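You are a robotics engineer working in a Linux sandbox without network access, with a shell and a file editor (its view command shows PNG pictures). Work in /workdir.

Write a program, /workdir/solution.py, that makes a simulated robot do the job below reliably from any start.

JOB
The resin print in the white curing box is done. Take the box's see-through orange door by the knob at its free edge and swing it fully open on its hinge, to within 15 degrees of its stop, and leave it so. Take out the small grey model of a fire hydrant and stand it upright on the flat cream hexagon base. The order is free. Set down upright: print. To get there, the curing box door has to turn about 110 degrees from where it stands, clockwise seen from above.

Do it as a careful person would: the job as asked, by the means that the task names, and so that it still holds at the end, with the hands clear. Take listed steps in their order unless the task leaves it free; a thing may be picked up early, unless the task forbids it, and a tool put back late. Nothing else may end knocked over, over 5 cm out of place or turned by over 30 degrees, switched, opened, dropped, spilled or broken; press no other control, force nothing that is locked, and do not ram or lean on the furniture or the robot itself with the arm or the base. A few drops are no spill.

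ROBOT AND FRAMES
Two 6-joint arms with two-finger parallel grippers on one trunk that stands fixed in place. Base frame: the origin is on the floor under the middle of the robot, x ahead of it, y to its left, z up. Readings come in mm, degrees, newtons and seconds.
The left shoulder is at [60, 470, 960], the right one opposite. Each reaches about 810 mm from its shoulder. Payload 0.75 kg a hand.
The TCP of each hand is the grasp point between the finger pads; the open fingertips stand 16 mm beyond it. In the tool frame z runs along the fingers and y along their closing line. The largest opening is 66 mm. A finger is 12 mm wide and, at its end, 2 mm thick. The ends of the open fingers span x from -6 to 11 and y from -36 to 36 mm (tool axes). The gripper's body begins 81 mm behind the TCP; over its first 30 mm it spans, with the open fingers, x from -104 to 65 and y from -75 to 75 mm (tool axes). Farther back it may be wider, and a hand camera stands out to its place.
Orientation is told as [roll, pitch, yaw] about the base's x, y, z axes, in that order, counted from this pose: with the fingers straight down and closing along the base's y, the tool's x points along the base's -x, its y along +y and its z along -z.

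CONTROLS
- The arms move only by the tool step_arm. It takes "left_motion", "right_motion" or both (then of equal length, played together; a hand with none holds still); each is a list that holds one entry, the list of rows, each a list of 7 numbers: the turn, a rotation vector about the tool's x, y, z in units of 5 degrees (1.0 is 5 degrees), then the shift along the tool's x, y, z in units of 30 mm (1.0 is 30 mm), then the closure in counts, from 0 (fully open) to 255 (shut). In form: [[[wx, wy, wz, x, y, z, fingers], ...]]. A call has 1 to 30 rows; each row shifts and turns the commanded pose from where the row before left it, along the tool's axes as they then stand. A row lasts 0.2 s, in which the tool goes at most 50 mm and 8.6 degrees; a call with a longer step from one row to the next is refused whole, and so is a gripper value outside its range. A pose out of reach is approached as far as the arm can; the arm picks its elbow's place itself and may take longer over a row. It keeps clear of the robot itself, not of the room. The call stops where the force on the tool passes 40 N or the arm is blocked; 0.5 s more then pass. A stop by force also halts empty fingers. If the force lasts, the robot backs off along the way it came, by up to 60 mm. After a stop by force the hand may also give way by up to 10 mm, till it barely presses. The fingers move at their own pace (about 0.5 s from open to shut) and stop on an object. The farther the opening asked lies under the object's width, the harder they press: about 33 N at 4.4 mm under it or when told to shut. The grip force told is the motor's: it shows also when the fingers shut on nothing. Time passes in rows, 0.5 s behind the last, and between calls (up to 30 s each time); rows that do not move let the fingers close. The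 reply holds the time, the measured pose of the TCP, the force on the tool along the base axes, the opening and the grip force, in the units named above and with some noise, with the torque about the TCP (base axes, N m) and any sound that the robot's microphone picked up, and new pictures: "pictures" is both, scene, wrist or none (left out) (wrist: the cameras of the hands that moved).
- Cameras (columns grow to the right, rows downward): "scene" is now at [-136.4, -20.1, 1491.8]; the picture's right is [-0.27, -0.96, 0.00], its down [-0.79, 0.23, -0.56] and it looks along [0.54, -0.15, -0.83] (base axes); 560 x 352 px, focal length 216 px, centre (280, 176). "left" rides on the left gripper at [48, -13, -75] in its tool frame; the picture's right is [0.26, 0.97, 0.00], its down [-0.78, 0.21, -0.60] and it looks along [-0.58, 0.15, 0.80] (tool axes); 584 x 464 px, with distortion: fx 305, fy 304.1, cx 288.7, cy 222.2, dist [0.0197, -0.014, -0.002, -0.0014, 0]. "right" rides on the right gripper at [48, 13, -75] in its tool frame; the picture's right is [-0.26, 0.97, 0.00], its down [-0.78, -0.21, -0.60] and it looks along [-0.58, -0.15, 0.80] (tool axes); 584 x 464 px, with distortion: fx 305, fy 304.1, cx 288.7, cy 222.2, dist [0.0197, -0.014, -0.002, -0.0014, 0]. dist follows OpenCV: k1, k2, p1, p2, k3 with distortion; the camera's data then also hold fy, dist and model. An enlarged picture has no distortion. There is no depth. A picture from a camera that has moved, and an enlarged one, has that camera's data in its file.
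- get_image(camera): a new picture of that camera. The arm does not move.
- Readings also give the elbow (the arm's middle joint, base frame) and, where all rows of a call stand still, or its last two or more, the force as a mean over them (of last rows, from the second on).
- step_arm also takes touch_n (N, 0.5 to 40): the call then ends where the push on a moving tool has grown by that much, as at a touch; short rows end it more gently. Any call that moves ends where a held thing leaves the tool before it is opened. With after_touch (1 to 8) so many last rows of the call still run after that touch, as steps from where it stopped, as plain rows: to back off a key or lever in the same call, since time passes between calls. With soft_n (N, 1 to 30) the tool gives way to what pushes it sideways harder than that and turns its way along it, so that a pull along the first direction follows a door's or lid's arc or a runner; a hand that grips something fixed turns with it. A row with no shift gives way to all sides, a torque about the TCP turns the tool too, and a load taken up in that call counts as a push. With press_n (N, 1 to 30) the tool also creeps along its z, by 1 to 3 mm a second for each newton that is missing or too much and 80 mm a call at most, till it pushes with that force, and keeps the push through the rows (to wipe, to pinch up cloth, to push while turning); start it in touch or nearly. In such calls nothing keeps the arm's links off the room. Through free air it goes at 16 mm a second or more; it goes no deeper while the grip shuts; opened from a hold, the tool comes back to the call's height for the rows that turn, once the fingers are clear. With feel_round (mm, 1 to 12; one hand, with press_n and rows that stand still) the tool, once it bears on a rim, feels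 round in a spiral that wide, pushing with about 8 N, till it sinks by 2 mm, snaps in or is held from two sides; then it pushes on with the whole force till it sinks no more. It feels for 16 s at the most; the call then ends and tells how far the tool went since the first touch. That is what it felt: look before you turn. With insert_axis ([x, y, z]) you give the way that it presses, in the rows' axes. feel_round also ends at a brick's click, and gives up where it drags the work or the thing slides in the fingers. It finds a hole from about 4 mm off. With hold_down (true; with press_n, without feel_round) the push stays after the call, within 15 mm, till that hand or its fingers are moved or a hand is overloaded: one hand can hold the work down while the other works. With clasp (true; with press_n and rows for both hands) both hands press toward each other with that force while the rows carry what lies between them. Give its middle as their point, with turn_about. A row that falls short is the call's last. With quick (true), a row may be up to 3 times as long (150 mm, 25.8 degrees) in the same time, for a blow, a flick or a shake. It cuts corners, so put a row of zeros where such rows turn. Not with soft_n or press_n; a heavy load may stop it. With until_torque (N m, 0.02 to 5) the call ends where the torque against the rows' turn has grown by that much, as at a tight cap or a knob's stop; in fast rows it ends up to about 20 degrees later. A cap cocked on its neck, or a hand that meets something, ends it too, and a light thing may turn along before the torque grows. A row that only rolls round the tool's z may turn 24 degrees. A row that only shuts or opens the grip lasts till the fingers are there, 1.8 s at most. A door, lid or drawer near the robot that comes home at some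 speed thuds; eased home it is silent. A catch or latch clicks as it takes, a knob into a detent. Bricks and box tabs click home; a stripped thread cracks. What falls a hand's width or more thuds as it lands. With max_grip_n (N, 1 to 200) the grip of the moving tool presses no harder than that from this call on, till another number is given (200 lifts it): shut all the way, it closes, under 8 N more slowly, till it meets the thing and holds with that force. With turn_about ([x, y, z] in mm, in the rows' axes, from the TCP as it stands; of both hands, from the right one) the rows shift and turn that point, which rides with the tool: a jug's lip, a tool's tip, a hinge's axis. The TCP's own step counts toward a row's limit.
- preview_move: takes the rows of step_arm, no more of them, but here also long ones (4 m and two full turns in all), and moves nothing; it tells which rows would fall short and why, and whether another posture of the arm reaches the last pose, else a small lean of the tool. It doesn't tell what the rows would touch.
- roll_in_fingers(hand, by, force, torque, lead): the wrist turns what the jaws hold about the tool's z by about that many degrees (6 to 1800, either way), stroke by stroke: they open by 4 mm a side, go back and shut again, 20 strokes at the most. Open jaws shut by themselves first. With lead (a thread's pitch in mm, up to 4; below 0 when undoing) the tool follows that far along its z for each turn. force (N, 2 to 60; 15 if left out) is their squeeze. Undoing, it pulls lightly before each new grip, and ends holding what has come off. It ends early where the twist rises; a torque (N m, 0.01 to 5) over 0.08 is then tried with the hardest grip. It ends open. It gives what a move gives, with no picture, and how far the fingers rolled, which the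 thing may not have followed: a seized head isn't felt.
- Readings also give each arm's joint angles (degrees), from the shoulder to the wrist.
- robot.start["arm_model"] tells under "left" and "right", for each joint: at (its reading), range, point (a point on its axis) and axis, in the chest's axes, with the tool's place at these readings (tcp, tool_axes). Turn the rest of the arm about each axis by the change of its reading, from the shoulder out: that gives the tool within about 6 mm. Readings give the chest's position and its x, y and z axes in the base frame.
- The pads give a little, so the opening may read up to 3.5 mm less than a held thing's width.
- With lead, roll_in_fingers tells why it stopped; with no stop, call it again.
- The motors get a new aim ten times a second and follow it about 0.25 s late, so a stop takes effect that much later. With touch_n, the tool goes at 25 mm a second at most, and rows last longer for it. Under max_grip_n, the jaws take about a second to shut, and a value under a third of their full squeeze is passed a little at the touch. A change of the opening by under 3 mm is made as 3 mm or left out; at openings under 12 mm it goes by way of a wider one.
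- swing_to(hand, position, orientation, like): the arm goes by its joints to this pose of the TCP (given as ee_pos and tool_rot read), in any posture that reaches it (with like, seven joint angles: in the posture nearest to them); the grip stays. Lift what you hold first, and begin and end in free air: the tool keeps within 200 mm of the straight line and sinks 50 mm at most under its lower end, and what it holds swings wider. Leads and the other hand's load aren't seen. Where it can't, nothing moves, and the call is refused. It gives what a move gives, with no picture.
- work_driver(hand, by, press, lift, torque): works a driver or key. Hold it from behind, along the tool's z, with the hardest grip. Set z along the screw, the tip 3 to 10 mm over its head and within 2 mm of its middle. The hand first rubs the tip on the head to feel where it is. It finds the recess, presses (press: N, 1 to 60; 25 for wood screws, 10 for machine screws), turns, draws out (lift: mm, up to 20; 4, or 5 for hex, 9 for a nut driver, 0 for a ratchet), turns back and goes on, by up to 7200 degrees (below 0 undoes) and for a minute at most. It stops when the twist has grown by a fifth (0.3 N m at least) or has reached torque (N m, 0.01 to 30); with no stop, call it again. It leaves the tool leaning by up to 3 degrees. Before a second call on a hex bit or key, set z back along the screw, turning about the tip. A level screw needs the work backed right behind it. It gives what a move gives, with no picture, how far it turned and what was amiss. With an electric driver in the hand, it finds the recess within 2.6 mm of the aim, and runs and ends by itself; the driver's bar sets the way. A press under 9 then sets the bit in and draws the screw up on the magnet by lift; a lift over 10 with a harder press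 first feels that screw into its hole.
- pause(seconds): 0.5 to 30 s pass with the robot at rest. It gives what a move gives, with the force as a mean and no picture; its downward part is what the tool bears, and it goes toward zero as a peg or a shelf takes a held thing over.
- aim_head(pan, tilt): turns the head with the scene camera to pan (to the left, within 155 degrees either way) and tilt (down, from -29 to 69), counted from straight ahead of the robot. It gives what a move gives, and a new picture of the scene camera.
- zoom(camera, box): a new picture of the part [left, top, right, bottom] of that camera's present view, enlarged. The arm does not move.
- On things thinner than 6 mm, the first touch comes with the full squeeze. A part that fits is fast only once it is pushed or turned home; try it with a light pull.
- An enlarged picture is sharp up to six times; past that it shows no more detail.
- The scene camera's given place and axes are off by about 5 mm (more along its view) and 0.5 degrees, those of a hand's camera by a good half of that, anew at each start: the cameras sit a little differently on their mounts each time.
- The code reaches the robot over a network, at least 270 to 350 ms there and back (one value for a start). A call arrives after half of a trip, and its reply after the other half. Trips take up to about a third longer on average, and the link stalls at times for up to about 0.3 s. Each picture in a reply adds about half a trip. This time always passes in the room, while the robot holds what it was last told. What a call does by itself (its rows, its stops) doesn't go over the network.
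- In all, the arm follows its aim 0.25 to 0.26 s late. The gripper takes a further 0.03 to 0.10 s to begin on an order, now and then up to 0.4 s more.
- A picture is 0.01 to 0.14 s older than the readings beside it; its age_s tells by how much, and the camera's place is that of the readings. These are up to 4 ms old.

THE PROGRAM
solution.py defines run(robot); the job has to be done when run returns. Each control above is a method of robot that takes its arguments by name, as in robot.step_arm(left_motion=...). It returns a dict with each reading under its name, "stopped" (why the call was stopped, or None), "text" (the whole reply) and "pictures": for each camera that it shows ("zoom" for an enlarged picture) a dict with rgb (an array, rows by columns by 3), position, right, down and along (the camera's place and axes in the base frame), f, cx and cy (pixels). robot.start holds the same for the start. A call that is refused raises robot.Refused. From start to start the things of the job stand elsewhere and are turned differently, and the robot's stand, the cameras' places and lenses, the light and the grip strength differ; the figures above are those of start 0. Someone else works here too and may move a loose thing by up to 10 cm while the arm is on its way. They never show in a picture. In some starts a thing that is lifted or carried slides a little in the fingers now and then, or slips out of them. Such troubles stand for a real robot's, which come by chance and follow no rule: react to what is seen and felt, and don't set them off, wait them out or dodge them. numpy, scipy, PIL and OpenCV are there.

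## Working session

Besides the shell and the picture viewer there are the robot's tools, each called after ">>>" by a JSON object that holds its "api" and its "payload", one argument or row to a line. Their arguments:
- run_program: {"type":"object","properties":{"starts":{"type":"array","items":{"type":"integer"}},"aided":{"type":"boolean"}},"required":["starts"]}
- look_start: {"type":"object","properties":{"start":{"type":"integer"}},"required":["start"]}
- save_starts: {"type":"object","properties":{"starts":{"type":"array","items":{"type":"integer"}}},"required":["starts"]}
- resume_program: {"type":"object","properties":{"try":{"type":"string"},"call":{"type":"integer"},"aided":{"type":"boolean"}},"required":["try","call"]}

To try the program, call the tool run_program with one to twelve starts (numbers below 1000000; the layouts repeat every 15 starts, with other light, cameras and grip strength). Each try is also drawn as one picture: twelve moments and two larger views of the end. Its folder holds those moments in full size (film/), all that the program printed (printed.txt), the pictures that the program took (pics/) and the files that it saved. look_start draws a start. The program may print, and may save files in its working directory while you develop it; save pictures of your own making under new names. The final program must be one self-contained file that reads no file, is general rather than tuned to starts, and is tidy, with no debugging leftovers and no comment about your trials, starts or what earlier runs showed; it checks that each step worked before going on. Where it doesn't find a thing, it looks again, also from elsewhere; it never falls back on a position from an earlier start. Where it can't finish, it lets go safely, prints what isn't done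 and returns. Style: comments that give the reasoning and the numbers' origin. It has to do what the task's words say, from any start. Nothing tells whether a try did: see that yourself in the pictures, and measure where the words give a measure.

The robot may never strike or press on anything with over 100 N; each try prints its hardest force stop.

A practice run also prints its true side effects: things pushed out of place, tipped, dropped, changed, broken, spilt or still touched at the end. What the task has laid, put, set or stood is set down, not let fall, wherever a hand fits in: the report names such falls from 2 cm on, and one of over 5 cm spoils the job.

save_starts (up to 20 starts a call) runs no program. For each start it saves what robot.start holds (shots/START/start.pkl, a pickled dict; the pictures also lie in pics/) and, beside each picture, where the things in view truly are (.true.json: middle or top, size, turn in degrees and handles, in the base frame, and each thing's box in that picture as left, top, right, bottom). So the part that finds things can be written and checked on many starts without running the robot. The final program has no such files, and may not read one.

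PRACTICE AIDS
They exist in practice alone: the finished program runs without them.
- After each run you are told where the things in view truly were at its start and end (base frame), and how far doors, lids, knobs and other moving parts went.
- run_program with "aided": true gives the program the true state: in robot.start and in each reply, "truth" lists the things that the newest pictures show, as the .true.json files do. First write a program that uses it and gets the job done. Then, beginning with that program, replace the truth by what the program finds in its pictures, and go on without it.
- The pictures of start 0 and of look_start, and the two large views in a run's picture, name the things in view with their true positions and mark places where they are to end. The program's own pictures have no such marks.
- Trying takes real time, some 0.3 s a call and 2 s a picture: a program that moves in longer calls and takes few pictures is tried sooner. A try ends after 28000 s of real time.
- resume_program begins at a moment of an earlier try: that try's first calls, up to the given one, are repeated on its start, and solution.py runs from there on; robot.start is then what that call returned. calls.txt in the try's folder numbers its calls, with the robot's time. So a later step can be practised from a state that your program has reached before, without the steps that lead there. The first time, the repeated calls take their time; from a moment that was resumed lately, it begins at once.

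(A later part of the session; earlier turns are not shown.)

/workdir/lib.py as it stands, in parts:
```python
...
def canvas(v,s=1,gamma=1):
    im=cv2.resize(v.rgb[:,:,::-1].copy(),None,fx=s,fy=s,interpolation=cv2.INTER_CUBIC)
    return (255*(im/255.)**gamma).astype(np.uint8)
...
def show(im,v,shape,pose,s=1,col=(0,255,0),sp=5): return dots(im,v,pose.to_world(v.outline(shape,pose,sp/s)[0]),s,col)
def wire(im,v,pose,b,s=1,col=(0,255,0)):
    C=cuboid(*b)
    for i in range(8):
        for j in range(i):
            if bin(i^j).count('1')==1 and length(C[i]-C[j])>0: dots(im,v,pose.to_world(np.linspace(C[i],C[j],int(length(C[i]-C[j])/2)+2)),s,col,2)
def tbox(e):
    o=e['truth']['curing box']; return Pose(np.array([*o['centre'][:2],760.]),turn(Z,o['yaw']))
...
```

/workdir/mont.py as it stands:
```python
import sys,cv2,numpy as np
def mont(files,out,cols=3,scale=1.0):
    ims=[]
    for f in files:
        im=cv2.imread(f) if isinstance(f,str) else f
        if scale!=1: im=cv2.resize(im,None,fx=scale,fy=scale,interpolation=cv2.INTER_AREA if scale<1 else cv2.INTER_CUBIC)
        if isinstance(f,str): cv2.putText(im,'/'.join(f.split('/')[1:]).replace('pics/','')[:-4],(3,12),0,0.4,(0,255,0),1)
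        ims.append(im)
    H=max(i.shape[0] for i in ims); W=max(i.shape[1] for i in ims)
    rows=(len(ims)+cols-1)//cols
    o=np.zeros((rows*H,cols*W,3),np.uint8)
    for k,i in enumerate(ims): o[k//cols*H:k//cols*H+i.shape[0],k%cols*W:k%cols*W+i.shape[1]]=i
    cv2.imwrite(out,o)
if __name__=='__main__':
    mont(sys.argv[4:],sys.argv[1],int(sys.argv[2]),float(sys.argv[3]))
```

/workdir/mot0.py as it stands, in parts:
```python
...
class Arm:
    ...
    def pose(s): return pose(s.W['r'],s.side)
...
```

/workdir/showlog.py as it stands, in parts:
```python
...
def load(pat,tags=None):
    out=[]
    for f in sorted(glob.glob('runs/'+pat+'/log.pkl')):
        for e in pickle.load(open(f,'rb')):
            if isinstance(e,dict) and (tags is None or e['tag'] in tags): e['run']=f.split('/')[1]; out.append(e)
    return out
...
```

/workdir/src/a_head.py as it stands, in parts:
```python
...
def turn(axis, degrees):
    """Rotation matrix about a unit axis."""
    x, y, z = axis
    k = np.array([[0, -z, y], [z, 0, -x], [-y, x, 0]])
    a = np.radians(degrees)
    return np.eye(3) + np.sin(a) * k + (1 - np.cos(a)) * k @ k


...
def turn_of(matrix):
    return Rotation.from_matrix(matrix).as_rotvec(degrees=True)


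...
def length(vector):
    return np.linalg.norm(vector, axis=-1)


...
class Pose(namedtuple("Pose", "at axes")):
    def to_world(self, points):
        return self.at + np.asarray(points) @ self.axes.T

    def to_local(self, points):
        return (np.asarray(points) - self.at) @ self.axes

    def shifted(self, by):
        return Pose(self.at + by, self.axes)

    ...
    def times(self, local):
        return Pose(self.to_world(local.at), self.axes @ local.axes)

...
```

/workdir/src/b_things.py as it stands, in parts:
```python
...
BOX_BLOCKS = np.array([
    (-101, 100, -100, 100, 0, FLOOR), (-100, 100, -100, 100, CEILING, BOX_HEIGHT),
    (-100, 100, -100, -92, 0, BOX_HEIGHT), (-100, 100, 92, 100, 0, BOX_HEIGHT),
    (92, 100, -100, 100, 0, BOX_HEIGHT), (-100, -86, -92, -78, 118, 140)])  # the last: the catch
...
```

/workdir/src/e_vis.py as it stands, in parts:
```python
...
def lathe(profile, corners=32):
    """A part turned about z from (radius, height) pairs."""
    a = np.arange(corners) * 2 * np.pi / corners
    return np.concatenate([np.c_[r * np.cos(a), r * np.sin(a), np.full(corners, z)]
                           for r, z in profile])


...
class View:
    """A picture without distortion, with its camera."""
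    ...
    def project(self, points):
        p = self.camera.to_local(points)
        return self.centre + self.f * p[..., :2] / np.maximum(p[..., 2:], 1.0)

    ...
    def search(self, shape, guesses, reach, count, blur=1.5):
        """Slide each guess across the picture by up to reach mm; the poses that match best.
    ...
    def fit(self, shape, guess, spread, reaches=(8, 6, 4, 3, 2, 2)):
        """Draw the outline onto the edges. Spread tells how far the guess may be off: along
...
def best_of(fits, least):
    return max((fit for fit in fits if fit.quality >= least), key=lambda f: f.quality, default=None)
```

```bash
cd /workdir; cat src/d_plan.py src/e_vis.py src/g_arm.py
```

```text
# ---------------------------------------------------------------------------------------------
# Planning the door's swing.
# ---------------------------------------------------------------------------------------------
KNOB_STANDOFF = 70.0  # the open fingers come down this far from the knob, and leave so too
Swing = namedtuple("Swing", "side tilt twist goal joints")


def knob_grip(box, angle, tilt, twist):
    """The tool on the knob's head. Its fingers lean by tilt from the knob's axis, and twist turns
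    that lean round the axis, so the pads always lie flat on the head's rim."""
    return door_pose(box, angle).times(Pose(KNOB, turn(X, twist) @ hand_axes(0, tilt)))


def plan_swing(box, start, goal):
    """The hand and grip with the most room to take the door from start to goal, or None."""
    angles = np.linspace(start, goal, int(abs(goal - start) / 6) + 2)
    options = []
    for side, tilt, twist in itertools.product(SHOULDER, (30, 40, 50), range(-90, 91, 15)):
        arc = [knob_grip(box, angle, tilt, twist) for angle in angles]
        way = [arc[0].backed(KNOB_STANDOFF)] + arc + [arc[-1].backed(KNOB_STANDOFF)]
        for q in postures(side, way[0]):
            path = joint_path(side, way, q)
            options.append((joint_room(path), Swing(side, tilt, twist, goal, q), path))
    best, best_room = None, 0.0
    for room, swing, path in sorted(options, key=lambda option: -option[0]):
        if room <= best_room:
            break
        # Holding the knob, the hand keeps its distance from the door; elsewhere it needs room
        # for the 2 cm that it may be off.
        held = min(clearance(swing.side, [q], obstacles(box, angle)[:3], False)
                   for q, angle in zip(path[1:], angles))
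        free = min(clearance(swing.side, [q] + way_up(swing.side, q), obstacles(box, angle))
                   for q, angle in ((path[0], start), (path[-1], goal)))
        room = min(room, held - 12, free - 25)
        if room > best_room:
            best, best_room = swing, room
    return best


# ---------------------------------------------------------------------------------------------
# Seeing. A shape is a list of layers, a layer a list of convex parts, a part an array of points.
# Each layer adds the outline of its parts taken together.
# ---------------------------------------------------------------------------------------------
def lathe(profile, corners=32):
    """A part turned about z from (radius, height) pairs."""
    a = np.arange(corners) * 2 * np.pi / corners
    return np.concatenate([np.c_[r * np.cos(a), r * np.sin(a), np.full(corners, z)]
                           for r, z in profile])


def cuboid(*block):
    return np.array(list(itertools.product(*np.reshape(block, (3, 2)))), float)


BOX_TOP = cuboid(-99.5, 99.5, -99.5, 99.5, BOX_HEIGHT - 1, BOX_HEIGHT - 1)
BOX_SHAPE = [[BOX_TOP], [cuboid(-100, 100, -100, 100, FLOOR, BOX_HEIGHT - 1)],
             [cuboid(-100, 100, -100, 100, 3, BOX_HEIGHT - 1)]]
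# The knob's frame has the door's axes and stands in the middle of its head.
KNOB_PARTS = [lathe(profile) @ turn(Y, -90).T for profile in (
    [(9.5, -5), (11, -3.5), (11, 3.5), (9.5, 5)], [(5, -18), (5, -3)])]
DOOR_SHAPE = [[cuboid(*DOOR_BLOCKS[0])], [part + KNOB for part in KNOB_PARTS]]
BASE_HEIGHT = 14.0
BASE_TOP = lathe([(41, BASE_HEIGHT)], 6)
BASE_SHAPE = [[BASE_TOP], [lathe([(42, 0), (42, BASE_HEIGHT - 1), (41, BASE_HEIGHT)], 6)]]

Fit = namedtuple("Fit", "pose quality")  # quality: the share of the outline that lies on edges


class View:
    """A picture without distortion, with its camera."""

    def __init__(self, picture):
        self.rgb = picture["rgb"]
        self.camera = Pose(np.array(picture["position"], float),
                           np.array([picture[k] for k in ("right", "down", "along")], float).T)
        self.f, self.centre = picture["f"], np.array([picture["cx"], picture["cy"]])
        self.size = np.array(self.rgb.shape[1::-1])
        # The root evens out edges in shade and in light; blurring takes out the grain.
        self.tone = np.sqrt(cv2.GaussianBlur(self.rgb / np.float32(255), (0, 0), 1.2) + 0.01)
        gx, gy = (cv2.Sobel(self.tone, cv2.CV_32F, *order) / 8 for order in ((1, 0), (0, 1)))
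        self.xx, self.xy, self.yy = (gx * gx).sum(2), (gx * gy).sum(2), (gy * gy).sum(2)

    def project(self, points):
        p = self.camera.to_local(points)
        return self.centre + self.f * p[..., :2] / np.maximum(p[..., 2:], 1.0)

    def pixel_size(self, point):
        return self.camera.to_local(point)[2] / self.f

    @staticmethod
    def sample(image, pixels):
        return map_coordinates(image, [pixels[..., 1] - 0.5, pixels[..., 0] - 0.5], order=1)

    def colour(self, points):
        """The median colour at these points."""
        pixels = self.project(points)
        return np.array([np.median(self.sample(self.rgb[..., c].astype(float), pixels))
                         for c in range(3)])

    def plan(self, middle, half_width, pixel):
        """The level plane through middle, as a camera far above would see it."""
        n, far = int(2 * half_width / pixel), 1e6
        row, column = (np.mgrid[:n, :n] + 0.5 - n / 2) * pixel
        source = self.project(middle + column[..., None] * X - row[..., None] * Y) - 0.5
        rgb = cv2.remap(self.rgb, source.astype(np.float32), None, cv2.INTER_LINEAR)
        return View(dict(rgb=rgb, position=middle + far * Z, right=X, down=-Y, along=-Z,
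                         f=far / pixel, cx=n / 2, cy=n / 2))

    def outline(self, shape, pose, spacing=3.0):
        """Points of the outline in the shape's frame, and their normals in the picture."""
        points, normals = [], []
        for layer in shape:
            flat = [self.project(pose.to_world(part)).astype(np.float32) for part in layer]
            hulls = [cv2.convexHull(corners, returnPoints=False)[:, 0] for corners in flat]
            for k, (part, hull) in enumerate(zip(layer, hulls)):
                ahead = np.roll(hull, -1)
                sides = (flat[k][ahead] - flat[k][hull]).astype(float)
                ends = np.r_[0, np.cumsum(length(sides))]
                along = np.arange(spacing / 2, ends[-1], spacing)
                i = np.searchsorted(ends, along, "right") - 1
                share = ((along - ends[i]) / length(sides[i]))[:, None]
                spots = part[hull[i]] * (1 - share) + part[ahead[i]] * share
                pixels = self.project(pose.to_world(spots))
                shown = np.ones(len(spots), bool)
                for other in set(range(len(layer))) - {k}:
                    polygon = flat[other][hulls[other]]
                    shown &= np.array([cv2.pointPolygonTest(polygon, tuple(pixel), False) < 0
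                                       for pixel in pixels], bool)
                points.append(spots[shown])
                normals.append((sides[i, ::-1] * (1, -1) / length(sides[i])[:, None])[shown])
        return np.concatenate(points), np.concatenate(normals)

    def search(self, shape, guesses, reach, count, blur=1.5):
        """Slide each guess across the picture by up to reach mm; the poses that match best.
        Only the edges' direction counts, so neither light nor wood grain favours a place."""
        strength = self.xx + self.yy + 0.012 ** 2  # weaker edges than this are mostly grain
        field = cv2.GaussianBlur(np.dstack([self.xx - self.yy, 2 * self.xy]) / strength[..., None],
                                 (0, 0), blur)
        found = []
        for guess in guesses:
            points, normals = self.outline(shape, guess, 4.0)
            scale = self.pixel_size(guess.at)
            r = int(reach / scale) + 1
            padded = np.pad(field, ((2 * r, 2 * r), (2 * r, 2 * r), (0, 0)))
            score = np.zeros((2 * r + 1, 2 * r + 1), np.float32)
            for (u, v), (a, b) in zip(self.project(guess.to_world(points)).astype(int), normals):
                if -r <= u < self.size[0] + r and -r <= v < self.size[1] + r:
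                    window = padded[v + r:v + 3 * r + 1, u + r:u + 3 * r + 1]
                    score += window @ np.float32([a * a - b * b, 2 * a * b]) / len(points)
            rows, columns = np.nonzero((score == cv2.dilate(score, np.ones((15, 15)))) & (score > 0))
            for k in np.argsort(-score[rows, columns])[:count]:
                shift = self.camera.axes @ [columns[k] - r, rows[k] - r, 0] * scale
                found.append((score[rows[k], columns[k]], guess.shifted(shift)))
        return [pose for _, pose in sorted(found, key=lambda item: -item[0])[:count]]

    def nearest_edges(self, pixels, normals, reach):
        """Offsets along the normals to the best edges within reach, and where there is one."""
        steps = np.arange(-reach - 0.5, reach + 0.6, 0.5)
        spots = pixels[:, None] + normals[:, None] * steps[:, None]
        xx, xy, yy = (self.sample(image, spots) for image in (self.xx, self.xy, self.yy))
        a, b = normals[:, :1], normals[:, 1:]
        across = xx * a * a + 2 * xy * a * b + yy * b * b
        edge = np.sqrt(np.maximum(4 * across - 3 * (xx + yy), 0))  # 0 when 30 degrees askew
        before, here, after = edge[:, :-2], edge[:, 1:-1], edge[:, 2:]
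        worth = np.where((here >= before) & (here > after) & (here > 0.005),
                         np.sqrt(np.minimum(here, 0.05)) * np.exp(-(steps[1:-1] / reach) ** 2), 0)
        best = np.arange(len(pixels)), worth.argmax(1)
        peak = (before - after)[best] / np.minimum((before - 2 * here + after)[best], -1e-9)
        return steps[1:-1][best[1]] + 0.25 * np.clip(peak, -1, 1), worth[best] > 0

    def fit(self, shape, guess, spread, reaches=(8, 6, 4, 3, 2, 2)):
        """Draw the outline onto the edges. Spread tells how far the guess may be off: along
        the base's axes and about them, 0 where it is sure."""
        def placed(change):
            return Pose(guess.at + (change * spread)[:3], turn_by((change * spread)[3:]) @ guess.axes)

        change = np.zeros(6)
        for reach in reaches:
            points, normals = self.outline(shape, placed(change))
            pixels = self.project(placed(change).to_world(points))
            offsets, found = self.nearest_edges(pixels, normals, reach)
            slopes = np.stack([((self.project(placed(change + nudge).to_world(points)) - pixels)
                                * normals).sum(1) * 100 for nudge in np.eye(6) / 100], 1)
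            step = np.zeros(6)
            for _ in range(5):  # least squares that let go of points on other things' edges
                weighted = slopes.T * found / (1 + ((offsets - slopes @ step) * 4 / reach) ** 2)
                step = np.linalg.solve(weighted @ slopes + np.eye(6), weighted @ offsets - change)
            change = change + step
        return Fit(placed(change), np.mean(found & (np.abs(offsets - slopes @ step) < 1.2)))


def best_of(fits, least):
    return max((fit for fit in fits if fit.quality >= least), key=lambda f: f.quality, default=None)


# ---------------------------------------------------------------------------------------------
# Moving.
# ---------------------------------------------------------------------------------------------
class Arm:
    """One arm. Friction leaves each joint behind its command, on the side that it came from, by
    up to 2 degrees (2 cm at the tool). That lag is learnt from every free move and added to the
    commands, which brings the reading to within about 2 mm."""

    def __init__(self, robot, side):
        self.robot, self.side, self.reply = robot, side, robot.start
        self.command = self.tool
        self.closure = 0
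        self.lag_rising = np.array([-0.2, 0.1, -0.1, -0.3, -0.3, -0.3])
        self.lag_falling = np.array([0.2, 1.8, 0.9, 0.3, 0.4, 0.3])

    def reading(self, name):
        return np.array(self.reply[f"{self.side}_{name}"], float)

    @property
    def tool(self):
        axes = Rotation.from_euler("xyz", self.reading("tool_rot"), degrees=True).as_matrix()
        return Pose(self.reading("ee_pos"), axes @ FINGERS_DOWN)

    @property
    def joints(self):
        told = np.delete(self.reading("joint angles"), 2) * JOINT_SIGNS[self.side]
        return joint_path(self.side, [self.tool], told)[0]

    @property
    def lag(self):
        lag = self.joints - joint_path(self.side, [self.command], self.joints)[0]
        limit = np.array([1.5, 4, 3, 0.7, 0.7, 0.7])
        return np.clip(lag, -limit, limit)

    def read(self):
        self.reply = self.robot.pause(seconds=0.5)

    def follow(self, path, row=25.0, free=True, **options):
        """Go through these joints in rows of at most so many mm. Free: it touches nothing."""
        q, lag, commands = self.joints, self.lag, [self.command]
        recent = np.zeros(6)
        for goal in path:
            # A joint that is to move by under 0.2 degrees gets only a part of its lag.
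            share = np.minimum(np.abs(goal - q) / 0.2, 1)
            lag = lag + share * (np.where(goal > q, self.lag_rising, self.lag_falling) - lag)
            commands += line(commands[-1], forward(self.side, goal - lag)[0], row)
            recent, q = 0.7 * recent + goal - q, goal
        rows = [[*(turn_of(a.axes.T @ b.axes) / 5), *(a.to_local(b.at) / 30), self.closure]
                for a, b in zip(commands, commands[1:] + commands[-1:])]
        for first in range(0, len(rows), 30):
            part = [[float(value) for value in entry] for entry in rows[first:first + 30]]
            self.reply = self.robot.step_arm(**{f"{self.side}_motion": [part]}, **options)
            self.command = commands[min(first + 30, len(commands) - 1)]
            behind = length(self.command.at - self.tool.at)
            if self.reply["stopped"] or behind > 45:  # friction and sag explain up to 3 cm
                self.command = self.tool
                raise Trouble(f"the {self.side} arm stopped: {self.reply['stopped'] or 'fell short'}")
        if free:
            self.lag_rising = np.where(recent > 0.4, self.lag, self.lag_rising)
            self.lag_falling = np.where(recent < -0.4, self.lag, self.lag_falling)

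    def move(self, *stations, step=12.0, **options):
        """Straight lines through the stations, at step mm a row."""
        poses = [self.tool]
        for station in stations:
            poses += line(poses[-1], station, step)
        self.follow(joint_path(self.side, poses[1:], self.joints), **options)

    def grip(self, closure, **options):
        self.closure = closure
        rows = [[0, 0, 0, 0, 0, 0, closure]] * 2
        self.reply = self.robot.step_arm(**{f"{self.side}_motion": [rows]}, **options)
        return float(self.reading("opening"))

    def park(self):
        """Up first, then home."""
        q = self.joints
        high = raised(self.side, q)
        self.follow(joint_line(q, high) + joint_line(high, parked(self.side, q), 4), row=44)

    def set_out(self, q):
        """From the parked posture to q. The wrist is set first, far from everything, because
        swing_to takes a way of its own; then the arm comes down from above."""
        home, high = parked(self.side, q), raised(self.side, q)
        pose = forward(self.side, home)[0]
        angles = Rotation.from_matrix(pose.axes @ FINGERS_DOWN).as_euler("xyz", degrees=True)
        self.reply = self.robot.swing_to(
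            hand=self.side, position=pose.at.tolist(), orientation=angles.tolist(),
            like=np.insert(home * JOINT_SIGNS[self.side], 2, 0).tolist())
        self.command = pose
        if np.abs(self.joints - home).max() > 15:
            raise Trouble(f"the {self.side} arm did not take the planned posture")
        self.follow(joint_line(home, high, 4) + joint_line(high, q), row=44)
```

```bash
cd /workdir; cat src/dev.py src/x1.py lib.py showlog.py an6.py
```

```text
# ======================= development only =======================
import pickle, traceback
np.set_printoptions(precision=1, suppress=True, linewidth=200)
LOG=[]; TRUTH={}; TAG=['']
class Rec:
    def __init__(s,robot):
        s._r=robot; s.start=robot.start; s.Refused=robot.Refused; s._note(robot.start)
    def _note(s,r):
        for o in r.get('truth',[]) or []: TRUTH[o['name']]=o
    def __getattr__(s,name):
        f=getattr(s._r,name)
        def g(**kw):
            r=f(**kw); s._note(r)
            if name=='zoom':
                p=dict(r['pictures']['zoom']); LOG.append(dict(tag=TAG[0],cam=kw['camera'],pic=p,truth=dict(TRUTH),now=r.get('truth'),arms=dict(LAST)))
            elif 'time_s' in r: LAST.update({k:v for k,v in r.items() if k not in('pictures','truth','text')})
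            if r.get('stopped'): print('   STOPPED',name,r['stopped'])
            for l in r['text'].splitlines():
                if name in('step_arm','swing_to','pause') and not l.startswith(('left','right','time_s','chest','head','stop')): print('   TEXT',l[:200])
            return r
        return g
LAST={}
_follow=Arm.follow
def follow(self,path,**kw):
    try: _follow(self,path,**kw)
    finally:
        g=forward(self.side,path[-1])[0]
        print(f"  {self.side[0]} t={self.reply['time_s']} at",self.tool.at,'err',self.tool.at-g.at,turn_of(self.tool.axes@g.axes.T),'F',self.reading('wrist_force'),'q',np.round(self.joints).astype(int),'op',self.reading('opening'))
Arm.follow=follow
def tbox():
    o=TRUTH['curing box']; return Pose(np.array([*o['centre'][:2],760.]),turn(Z,o['yaw']))
def look(robot,camera,point,half,tag):
    TAG[0]=tag
    full=View(robot.get_image(camera=camera)['pictures'][camera])
    h=min(half/full.pixel_size(point),full.size[1]/2); hw=h*full.size/full.size[1]
    u=np.clip(full.project(point),hw,full.size-hw)
    v=View(robot.zoom(camera=camera,box=[int(round(x)) for x in (*(u-hw),*(u+hw))])['pictures']['zoom']); LOG[-1]['guess']=point
    return v
def knob(robot,arm,guess):
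    v=look(robot,arm.side,guess.at,55,'knob'); LOG[-1]['pose']=tuple(guess)
    f=best_of([v.fit([KNOB_PARTS],p,np.array([15,15,15,3,3,3])) for p in v.search([KNOB_PARTS],[guess],40,3,2)],0.3)
    print('  knob',round(f.quality,2),f.pose.at-guess.at)
    return f.pose.at
def run(robot):
  robot=Rec(robot)
  try:
    arms={s:Arm(robot,s) for s in SHOULDER}
    for a in arms.values(): a.park()
    robot.aim_head(pan=0,tilt=44)
    look(robot,'scene',np.array([560,-50,830.]),330,'wide')
    box=tbox()
    look(robot,'scene',box.to_world([-20,0,130]),200,'box')
    look(robot,'scene',np.array(TRUTH['bare hexagon base']['centre']),90,'base')
    angle=0
    while angle<97:
        sw=plan_swing(box,angle,104) if angle>30 else plan_swing(box,angle,52)
        print(sw); arm=arms[sw.side]; arm.read()
        arm.set_out(sw.joints)
        g=knob_grip(box,angle,sw.tilt,sw.twist); k=Pose(g.at,door_pose(box,angle).axes)
        for back in (25,0):
            k=Pose(knob(robot,arm,k),k.axes)
            arm.move(Pose(k.at,g.axes).backed(back))
        k=Pose(knob(robot,arm,k),k.axes); print('  in tool',arm.tool.to_local(k.at))
        print('  grip',arm.grip(255))
        n=int(np.ceil((sw.goal-angle)/18)); st=np.linspace(angle,sw.goal,n+1)
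        for a,b in zip(st,st[1:]):
            off=arm.tool.at-knob_grip(box,a,sw.tilt,sw.twist).at
            arm.follow(joint_path(sw.side,[knob_grip(box,x,sw.tilt,sw.twist).shifted(off) for x in np.linspace(a,b,7)[1:]],arm.joints),free=False)
        arm.grip(0); arm.move(arm.tool.backed(KNOB_STANDOFF)); arm.park()
        look(robot,'scene',box.to_world([-120,20,130]),250,'door')
        box=tbox(); angle=TRUTH['curing box door']['now']; print('door',angle,'box',TRUTH['curing box']['centre'],TRUTH['curing box']['yaw'])
    look(robot,'scene',box.to_world([-40,0,90]),80,'print')
    h=TRUTH['hydrant print']; print(h,box.to_local(h['centre']))
    H=np.array(h['centre'])+[0,0,5]; arm=arms['right']; arm.read(); yaw=bearing(box.axes[:,0])
    best=None
    for hd in (0,5,-5,10,-10,15,-15):
        g=Pose(H,hand_axes(yaw+hd,35,180)); pre=g.shifted(box.axes@[-140,0,40])
        for q in postures('right',pre):
            path=joint_path('right',line(pre,g.shifted(box.axes@[-35,0,10])),q); room=min(joint_room(path),clearance('right',path,obstacles(box,angle))-10,clearance('right',way_up('right',q),obstacles(box,angle))-25)
            if best is None or room>best[0]: best=(room,q,g,hd)
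    room,q,g,hd=best; print(room,q,hd)
    if room>-3:
        arm.set_out(q)
        arm.move(g.shifted(box.axes@[-70,0,15])); look(robot,'right',H,60,'hyd70')
        arm.move(g.shifted(box.axes@[-45,0,12])); look(robot,'right',H,50,'hyd40')
        arm.move(g.shifted(box.axes@[-70,0,15]))
  finally:
    pickle.dump(LOG,open('log.pkl','wb'))
import sys,pickle,glob,time
from showlog import load,label
from mont import mont
import os
for f in ['a_head.py','b_things.py','c_kin.py','d_plan.py','e_vis.py','f_find.py']:
    if os.path.exists('/workdir/src/'+f): exec(compile(open('/workdir/src/'+f).read(),f,'exec'))
np.set_printoptions(precision=1,suppress=True,linewidth=200)
def canvas(v,s=1,gamma=1):
    im=cv2.resize(v.rgb[:,:,::-1].copy(),None,fx=s,fy=s,interpolation=cv2.INTER_CUBIC)
    return (255*(im/255.)**gamma).astype(np.uint8)
def dots(im,v,P,s=1,col=(0,255,0),r=3):
    for u in np.atleast_2d(v.project(P)):
        if abs(u).max()<5000: cv2.circle(im,(int(round(u[0]*s*4-2)),int(round(u[1]*s*4-2))),r,col,-1,cv2.LINE_AA,2)
    return im
def show(im,v,shape,pose,s=1,col=(0,255,0),sp=5): return dots(im,v,pose.to_world(v.outline(shape,pose,sp/s)[0]),s,col)
def wire(im,v,pose,b,s=1,col=(0,255,0)):
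    C=cuboid(*b)
    for i in range(8):
        for j in range(i):
            if bin(i^j).count('1')==1 and length(C[i]-C[j])>0: dots(im,v,pose.to_world(np.linspace(C[i],C[j],int(length(C[i]-C[j])/2)+2)),s,col,2)
def tbox(e):
    o=e['truth']['curing box']; return Pose(np.array([*o['centre'][:2],760.]),turn(Z,o['yaw']))
def hit(v,pose,u,axis,val):
    o=pose.to_local(v.camera.at); d=pose.axes.T@v.camera.axes@np.r_[(np.array(u)-v.centre)/v.f,1]
    return o+d*(val-o[axis])/d[axis]
import sys,pickle,glob,cv2,numpy as np
from mont import mont
def load(pat,tags=None):
    out=[]
    for f in sorted(glob.glob('runs/'+pat+'/log.pkl')):
        for e in pickle.load(open(f,'rb')):
            if isinstance(e,dict) and (tags is None or e['tag'] in tags): e['run']=f.split('/')[1]; out.append(e)
    return out
def label(im,t): cv2.putText(im,t,(3,14),0,0.5,(0,255,0),1); return im
if __name__=='__main__':
    L=load(sys.argv[1],sys.argv[2].split(','))
    mont([label(e['pic']['rgb'][:,:,::-1].copy(),e['run']+' '+e['tag']) for e in L],'tmp/m.png',int(sys.argv[3]),float(sys.argv[4]))
from lib import *
ims=[]
for run in ('008_start6','008_start3'):
    L=load(run,['door','print','box'])
    e=L[0]; v=View(e['pic']); box=tbox(e)
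    f=v.fit(BOX_SHAPE,v.search(BOX_SHAPE,[box],20,1)[0],np.array([10,10,10,1,1,1])); print(f.quality,f.pose.at-box.at,turn_of(f.pose.axes@box.axes.T))
    e=L[-1]; v=View(e['pic']); s=2.2
    im=canvas(v,s,0.6)
    for b in BOX_BLOCKS: wire(im,v,f.pose,b,s)
    dots(im,v,f.pose.to_world(lathe([(75,63)],90)),s,(0,0,255))
    ims.append(im[:,:1232] if run.endswith('6') else im[:,300:])
    pickle.dump(tuple(f.pose),open(f'tmp/{run}_box.pkl','wb'))
cv2.imwrite('tmp/m.png',np.hstack(ims))
```

```bash
cd /workdir; python showlog.py '008*' print,hyd70,hyd40 3 1; cat runs/008_start6/printed.txt | tail -20
```

```text
  l t=65.9 at [259.6 -58.  929.6] err [ 3.9  0.6 -0.1] [-0.1 -0.3  0.5] F [ 0.8 -4.4  4.7] q [-85  31  98 -85 -51 105] op 66.0
  knob 0.89 [5.8 6.3 1.5]
  l t=68.9 at [298.7 -74.3 915.1] err [ 0.7 -0.8 -0.2] [ 0.2  0.1 -0.1] F [-3.6 16.8  3.5] q [-80  35  93 -83 -46 106] op 66.0
  knob 0.95 [ 0.3 -1.8  0.1]
  l t=71.8 at [317.5 -87.  905.3] err [-0.9  0.  -1.3] [ 0.4 -0.3 -0.3] F [-4.9 14.   3.7] q [-78  39  89 -82 -45 107] op 66.0
  knob 0.96 [-0.1 -0.8  0.3]
  in tool [-1.5  1.3  0.6]
  grip 18.3
  l t=77.2 at [298.8 -41.5 907.6] err [-0.1 -3.7  1.5] [-0.5 -0.8 -0.3] F [  3.4 -14.2   3.3] q [-73  27 111 -45 -35  79] op 18.3
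  l t=79.4 at [292.1   7.9 908.8] err [-2.3 -3.8  1.2] [-0.4 -0.1 -0.5] F [  2.9 -12.1   1.9] q [-62  20 125   5 -34  46] op 18.3
  l t=81.7 at [299.6  56.3 909.2] err [-4.  -3.7  0.4] [-0.5  0.1 -1.1] F [-10.5   4.1   2. ] q [-46  18 129  52 -45  21] op 18.3
  l t=85.5 at [293.4 125.9 921. ] err [ -1.4   1.5 -11.1] [ 0.9  1.  -0.5] F [ 9.4 -8.4 -7.2] q [-37   9 139  63 -49  17] op 66.0
  l t=91.2 at [ 402.8  334.3 1347.3] err [-5.6 -1.7  3.6] [-0.  -0.5 -0.2] F [10.4 -1.7  5.8] q [  0 -27 114  63 -49  17] op 66.0
door 102.2 box [570.0, -100.0, 877.0] 0.0
{'name': 'hydrant print', 'centre': [520.0, -98.0, 851.0], 'size': [44.0, 40.0, 57.0], 'yaw': 0.0, 'tilt': 0, 'foot_top_z': [823.0, 880.0]} [-50.   2.  91.]
1.4191418685122947 [ 63.8  19.4 115.8 -87.9  38.1 -59.4] 15
  r t=105.7 at [377.5 -93.5 898. ] err [-2.5  4.5  2. ] [ 0.1 -0.2  0.7] F [2.3 0.8 4. ] q [ 64  19 115 -88  38 -60] op 66.0
  r t=108.1 at [447.3 -95.9 871.6] err [-2.7  2.1  0.6] [0.4 0.1 0.5] F [ -8.3 -10.4   3.7] q [ 55  27 108 -95  31 -58] op 66.0
  r t=111.0 at [476.9 -99.  866.3] err [ 1.9 -1.  -1.7] [ 0.1 -0.2 -0.5] F [-10.2  -9.    5.5] q [ 52  30 104 -95  30 -61] op 66.0
  r t=113.8 at [ 447.7 -102.   853.1] err [ -2.3  -4.  -17.9] [-1.   1.5 -0.5] F [ 9.8 12.5 -8.5] q [ 55  29 108 -94  32 -58] op 66.0
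```

View /workdir/tmp/m.png

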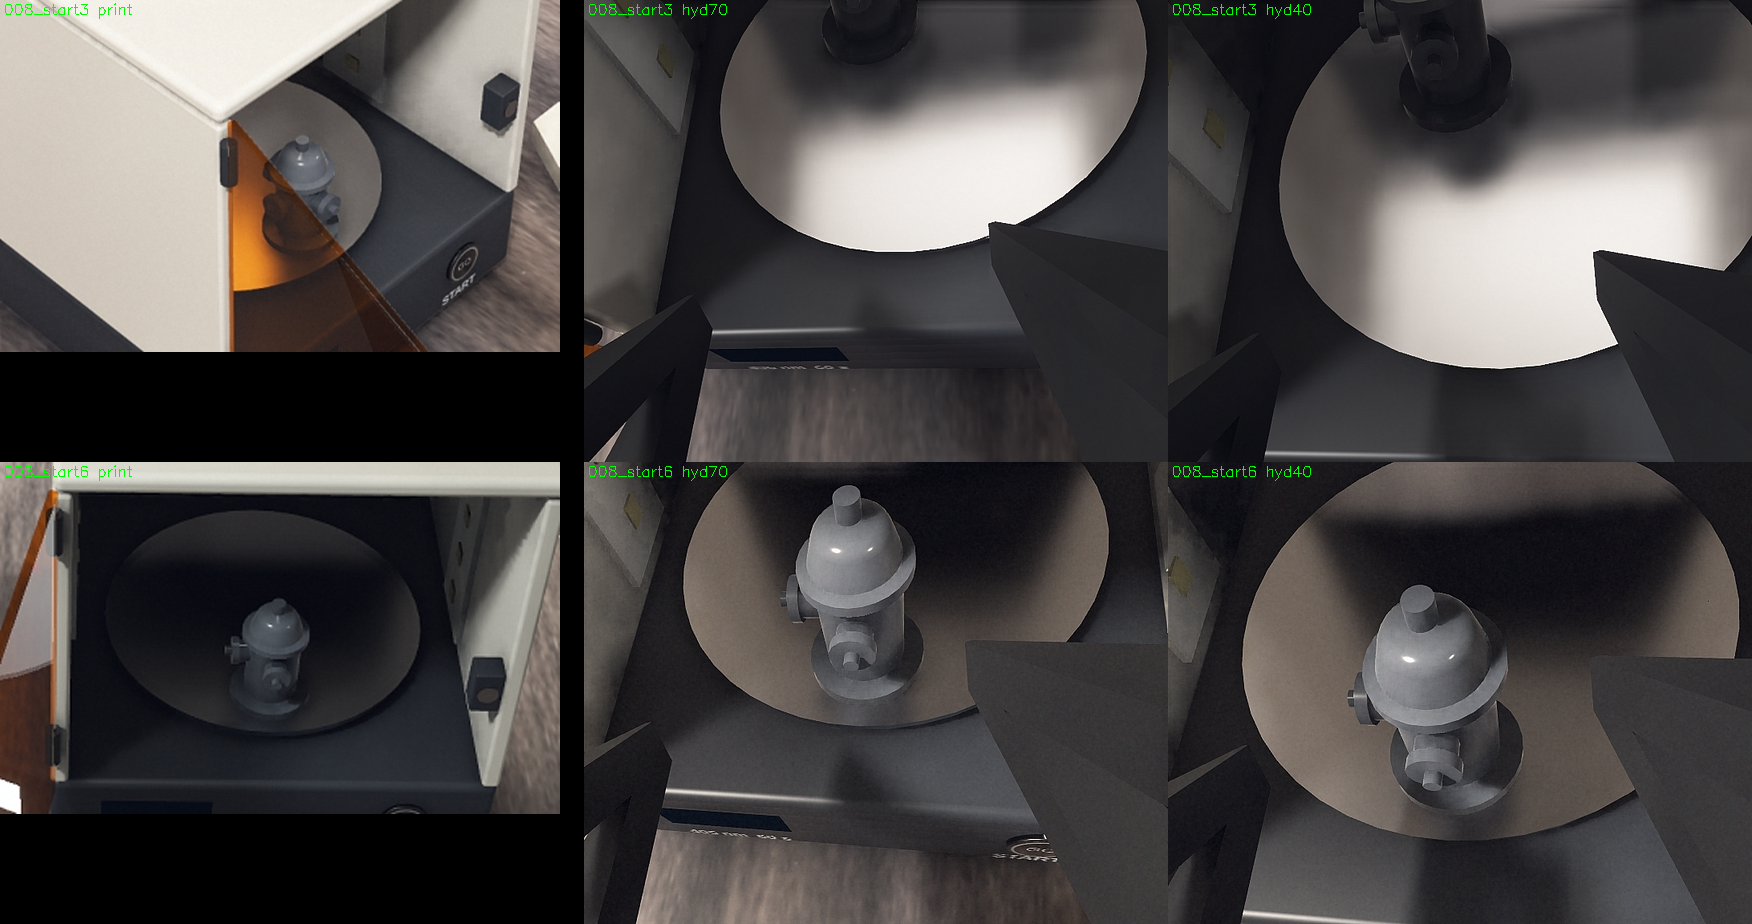

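```bash
cd /workdir; cat > an7.py <<'E'
from lib import *
L=load('008_start6',['hyd70','hyd40'])
ims=[]
for e in L:
    v=View(e['pic']); box=tbox(e); print(v.f, box.to_local(v.camera.at))
    PL=[[lathe([(75,63)],64)]]
    g=v.search(PL,[box],40,1,2)[0]
    f=v.fit(PL,g,np.array([10,10,10,1,1,1]),(12,8,6,4,3,2,2)); print(f.quality,f.pose.at-box.at,turn_of(f.pose.axes@box.axes.T))
    s=2; im=canvas(v,s,0.7); show(im,v,PL,f.pose,s)
    for b in BOX_BLOCKS[:1]: wire(im,v,f.pose,b,s,(0,0,255))
    ims.append(im)
cv2.imwrite('tmp/m.png',np.hstack(ims))
E
python an7.py
```

```text
474.6 [-151.7  -17.7  192.9]
0.3970223325062035 [-13.9  10.8  -5.5] [2.  0.4 0.2]
517.0 [-122.9  -20.1  188. ]
0.334020618556701 [-17.7  11.2  -1.1] [ 1.2  2.1 -0.4]
```

View /workdir/tmp/m.png

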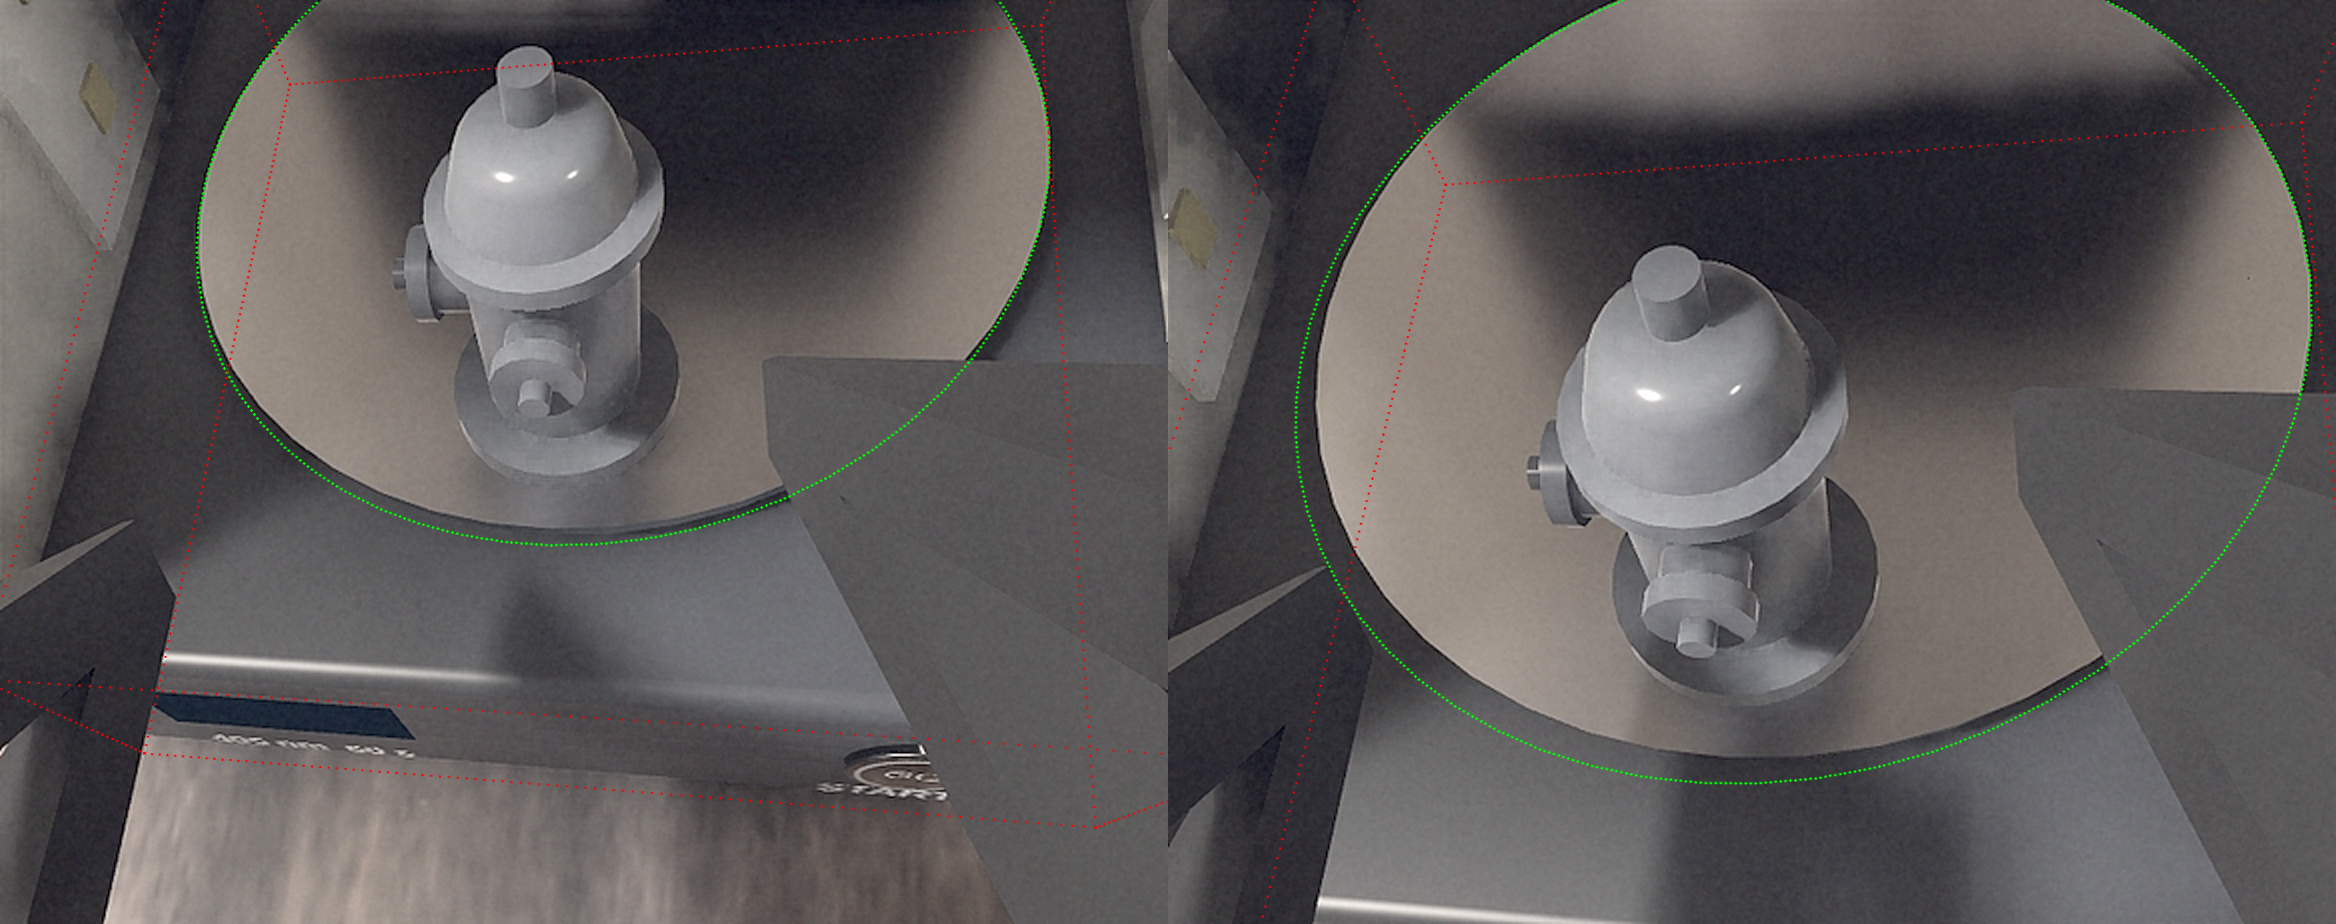

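```bash
cd /workdir; cat > an7.py <<'E'
from lib import *
L=load('008_start*',['hyd70','hyd40'])
ims=[]; out=[]
for e in L:
    v=View(e['pic']); box=tbox(e); print(v.f, box.to_local(v.camera.at))
    PL=[[lathe([(75,63)],64)]]
    c=box.to_world([0,0,63]); P=Pose(c,box.axes); PL=[[lathe([(75,0)],64)]]
    ray=(c-v.camera.at)/length(c-v.camera.at)
    gs=v.search(PL,[P.shifted(ray*d) for d in (-20,-10,0,10,20)],40,3,3)
    f=best_of([v.fit(PL,g,np.array([10,10,10,2,2,0]),(20,16,12,8,6,4,3,2,2)) for g in gs],0); print(f.quality,f.pose.at-c,turn_of(f.pose.axes@box.axes.T))
    s=1.5; im=canvas(v,s,0.7); show(im,v,PL,f.pose,s)
    B=f.pose.times(Pose(-63*Z,np.eye(3))); out.append(tuple(B))
    for b in BOX_BLOCKS[:1]: wire(im,v,B,b,s,(0,0,255))
    ims.append(im)
pickle.dump(out,open('tmp/hb.pkl','wb'))
mont(ims,'tmp/m.png',2,1)
E
python an7.py
```

```text
460.8 [-150.4  -13.9  189.1]
0.6268656716417911 [ -2.6 -10.5  -5.6] [-1.  -0.4  0. ]
520.8 [-124.7  -15.9  188.7]
0.486652977412731 [-1.9 -9.4 -4.4] [-0.8 -0.6 -0. ]
474.6 [-151.7  -17.7  192.9]
0.5843828715365239 [-11.9   8.1  -5.6] [2.7 2.2 0. ]
517.0 [-122.9  -20.1  188. ]
0.7130801687763713 [-11.    8.   -4.1] [2.8 2.1 0. ]
```

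View /workdir/tmp/m.png

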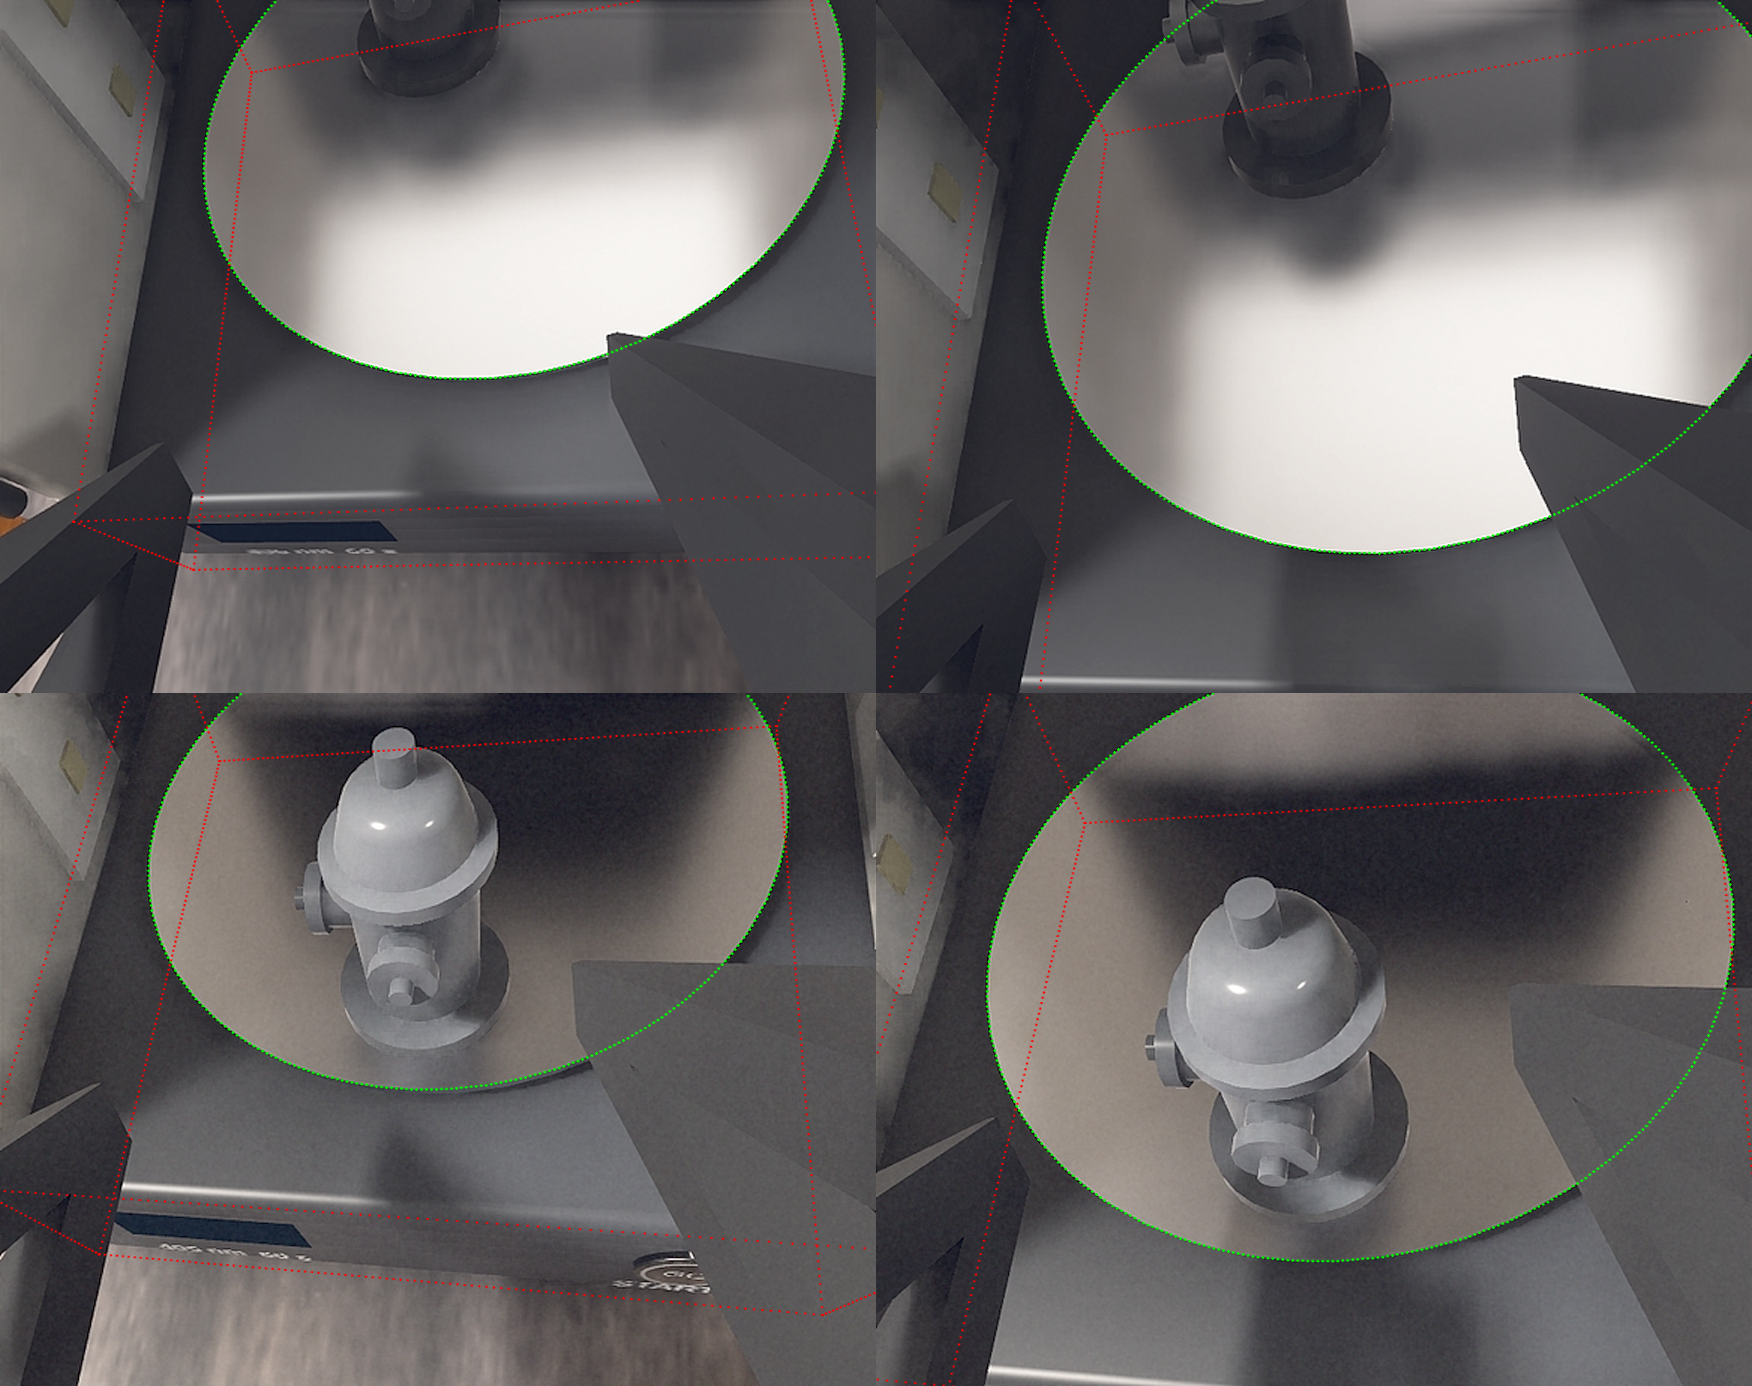

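```bash
cd /workdir; cat > an8.py <<'E'
from lib import *
from scipy.optimize import least_squares
L=load('008_start6',['hyd70','hyd40']); Bs=[Pose(*b) for b in pickle.load(open('tmp/hb.pkl','rb'))[2:]]
def model(p):
    fh,br,z0,z1,fr,d0,d1,dz1,d2,dz2,nr,nz,pr,c0,c1,cr,tr,d3,dz3=p
    body=[lathe([(18,0),(18,fh)]),lathe([(br,fh),(br,z0)]),lathe([(fr,z0),(fr,z1)]),lathe([(d0,z1),(d1,dz1),(d2,dz2),(d3,dz3)]),lathe([(nr,dz3),(nr,57)])]
    noz=[lathe(pf)@(turn(Z,a)@turn(Y,90)).T+nz*Z for a in (0,90,180) for pf in ([(pr,br),(pr,c0)],[(cr,c0),(cr,c1)],[(tr,c1),(tr,22)])]
    return body,noz
p0=np.array([3,12.5,36,39,15.5,12.5,11,46,8,50,3.4,22,5.5,16,19,7,2.3,3.4,52.])
ims=[]
for e,B in zip(L,Bs):
    v=View(e['pic']); H=B.times(Pose(np.array([-50,0,63.]),np.eye(3)))
    body,noz=model(p0); s=3.5; im=canvas(v,s,0.8)
    for part in body+noz[3:]: show(im,v,[[part]],H,s)
    u=(v.project(H.to_world([0,0,28]))*s).astype(int)
    ims.append(im[max(u[1]-470,0):max(u[1]-470,0)+940,u[0]-400:u[0]+400])
cv2.imwrite('tmp/m.png',np.hstack(ims))
E
python an8.py
```

```text
(no output)
```

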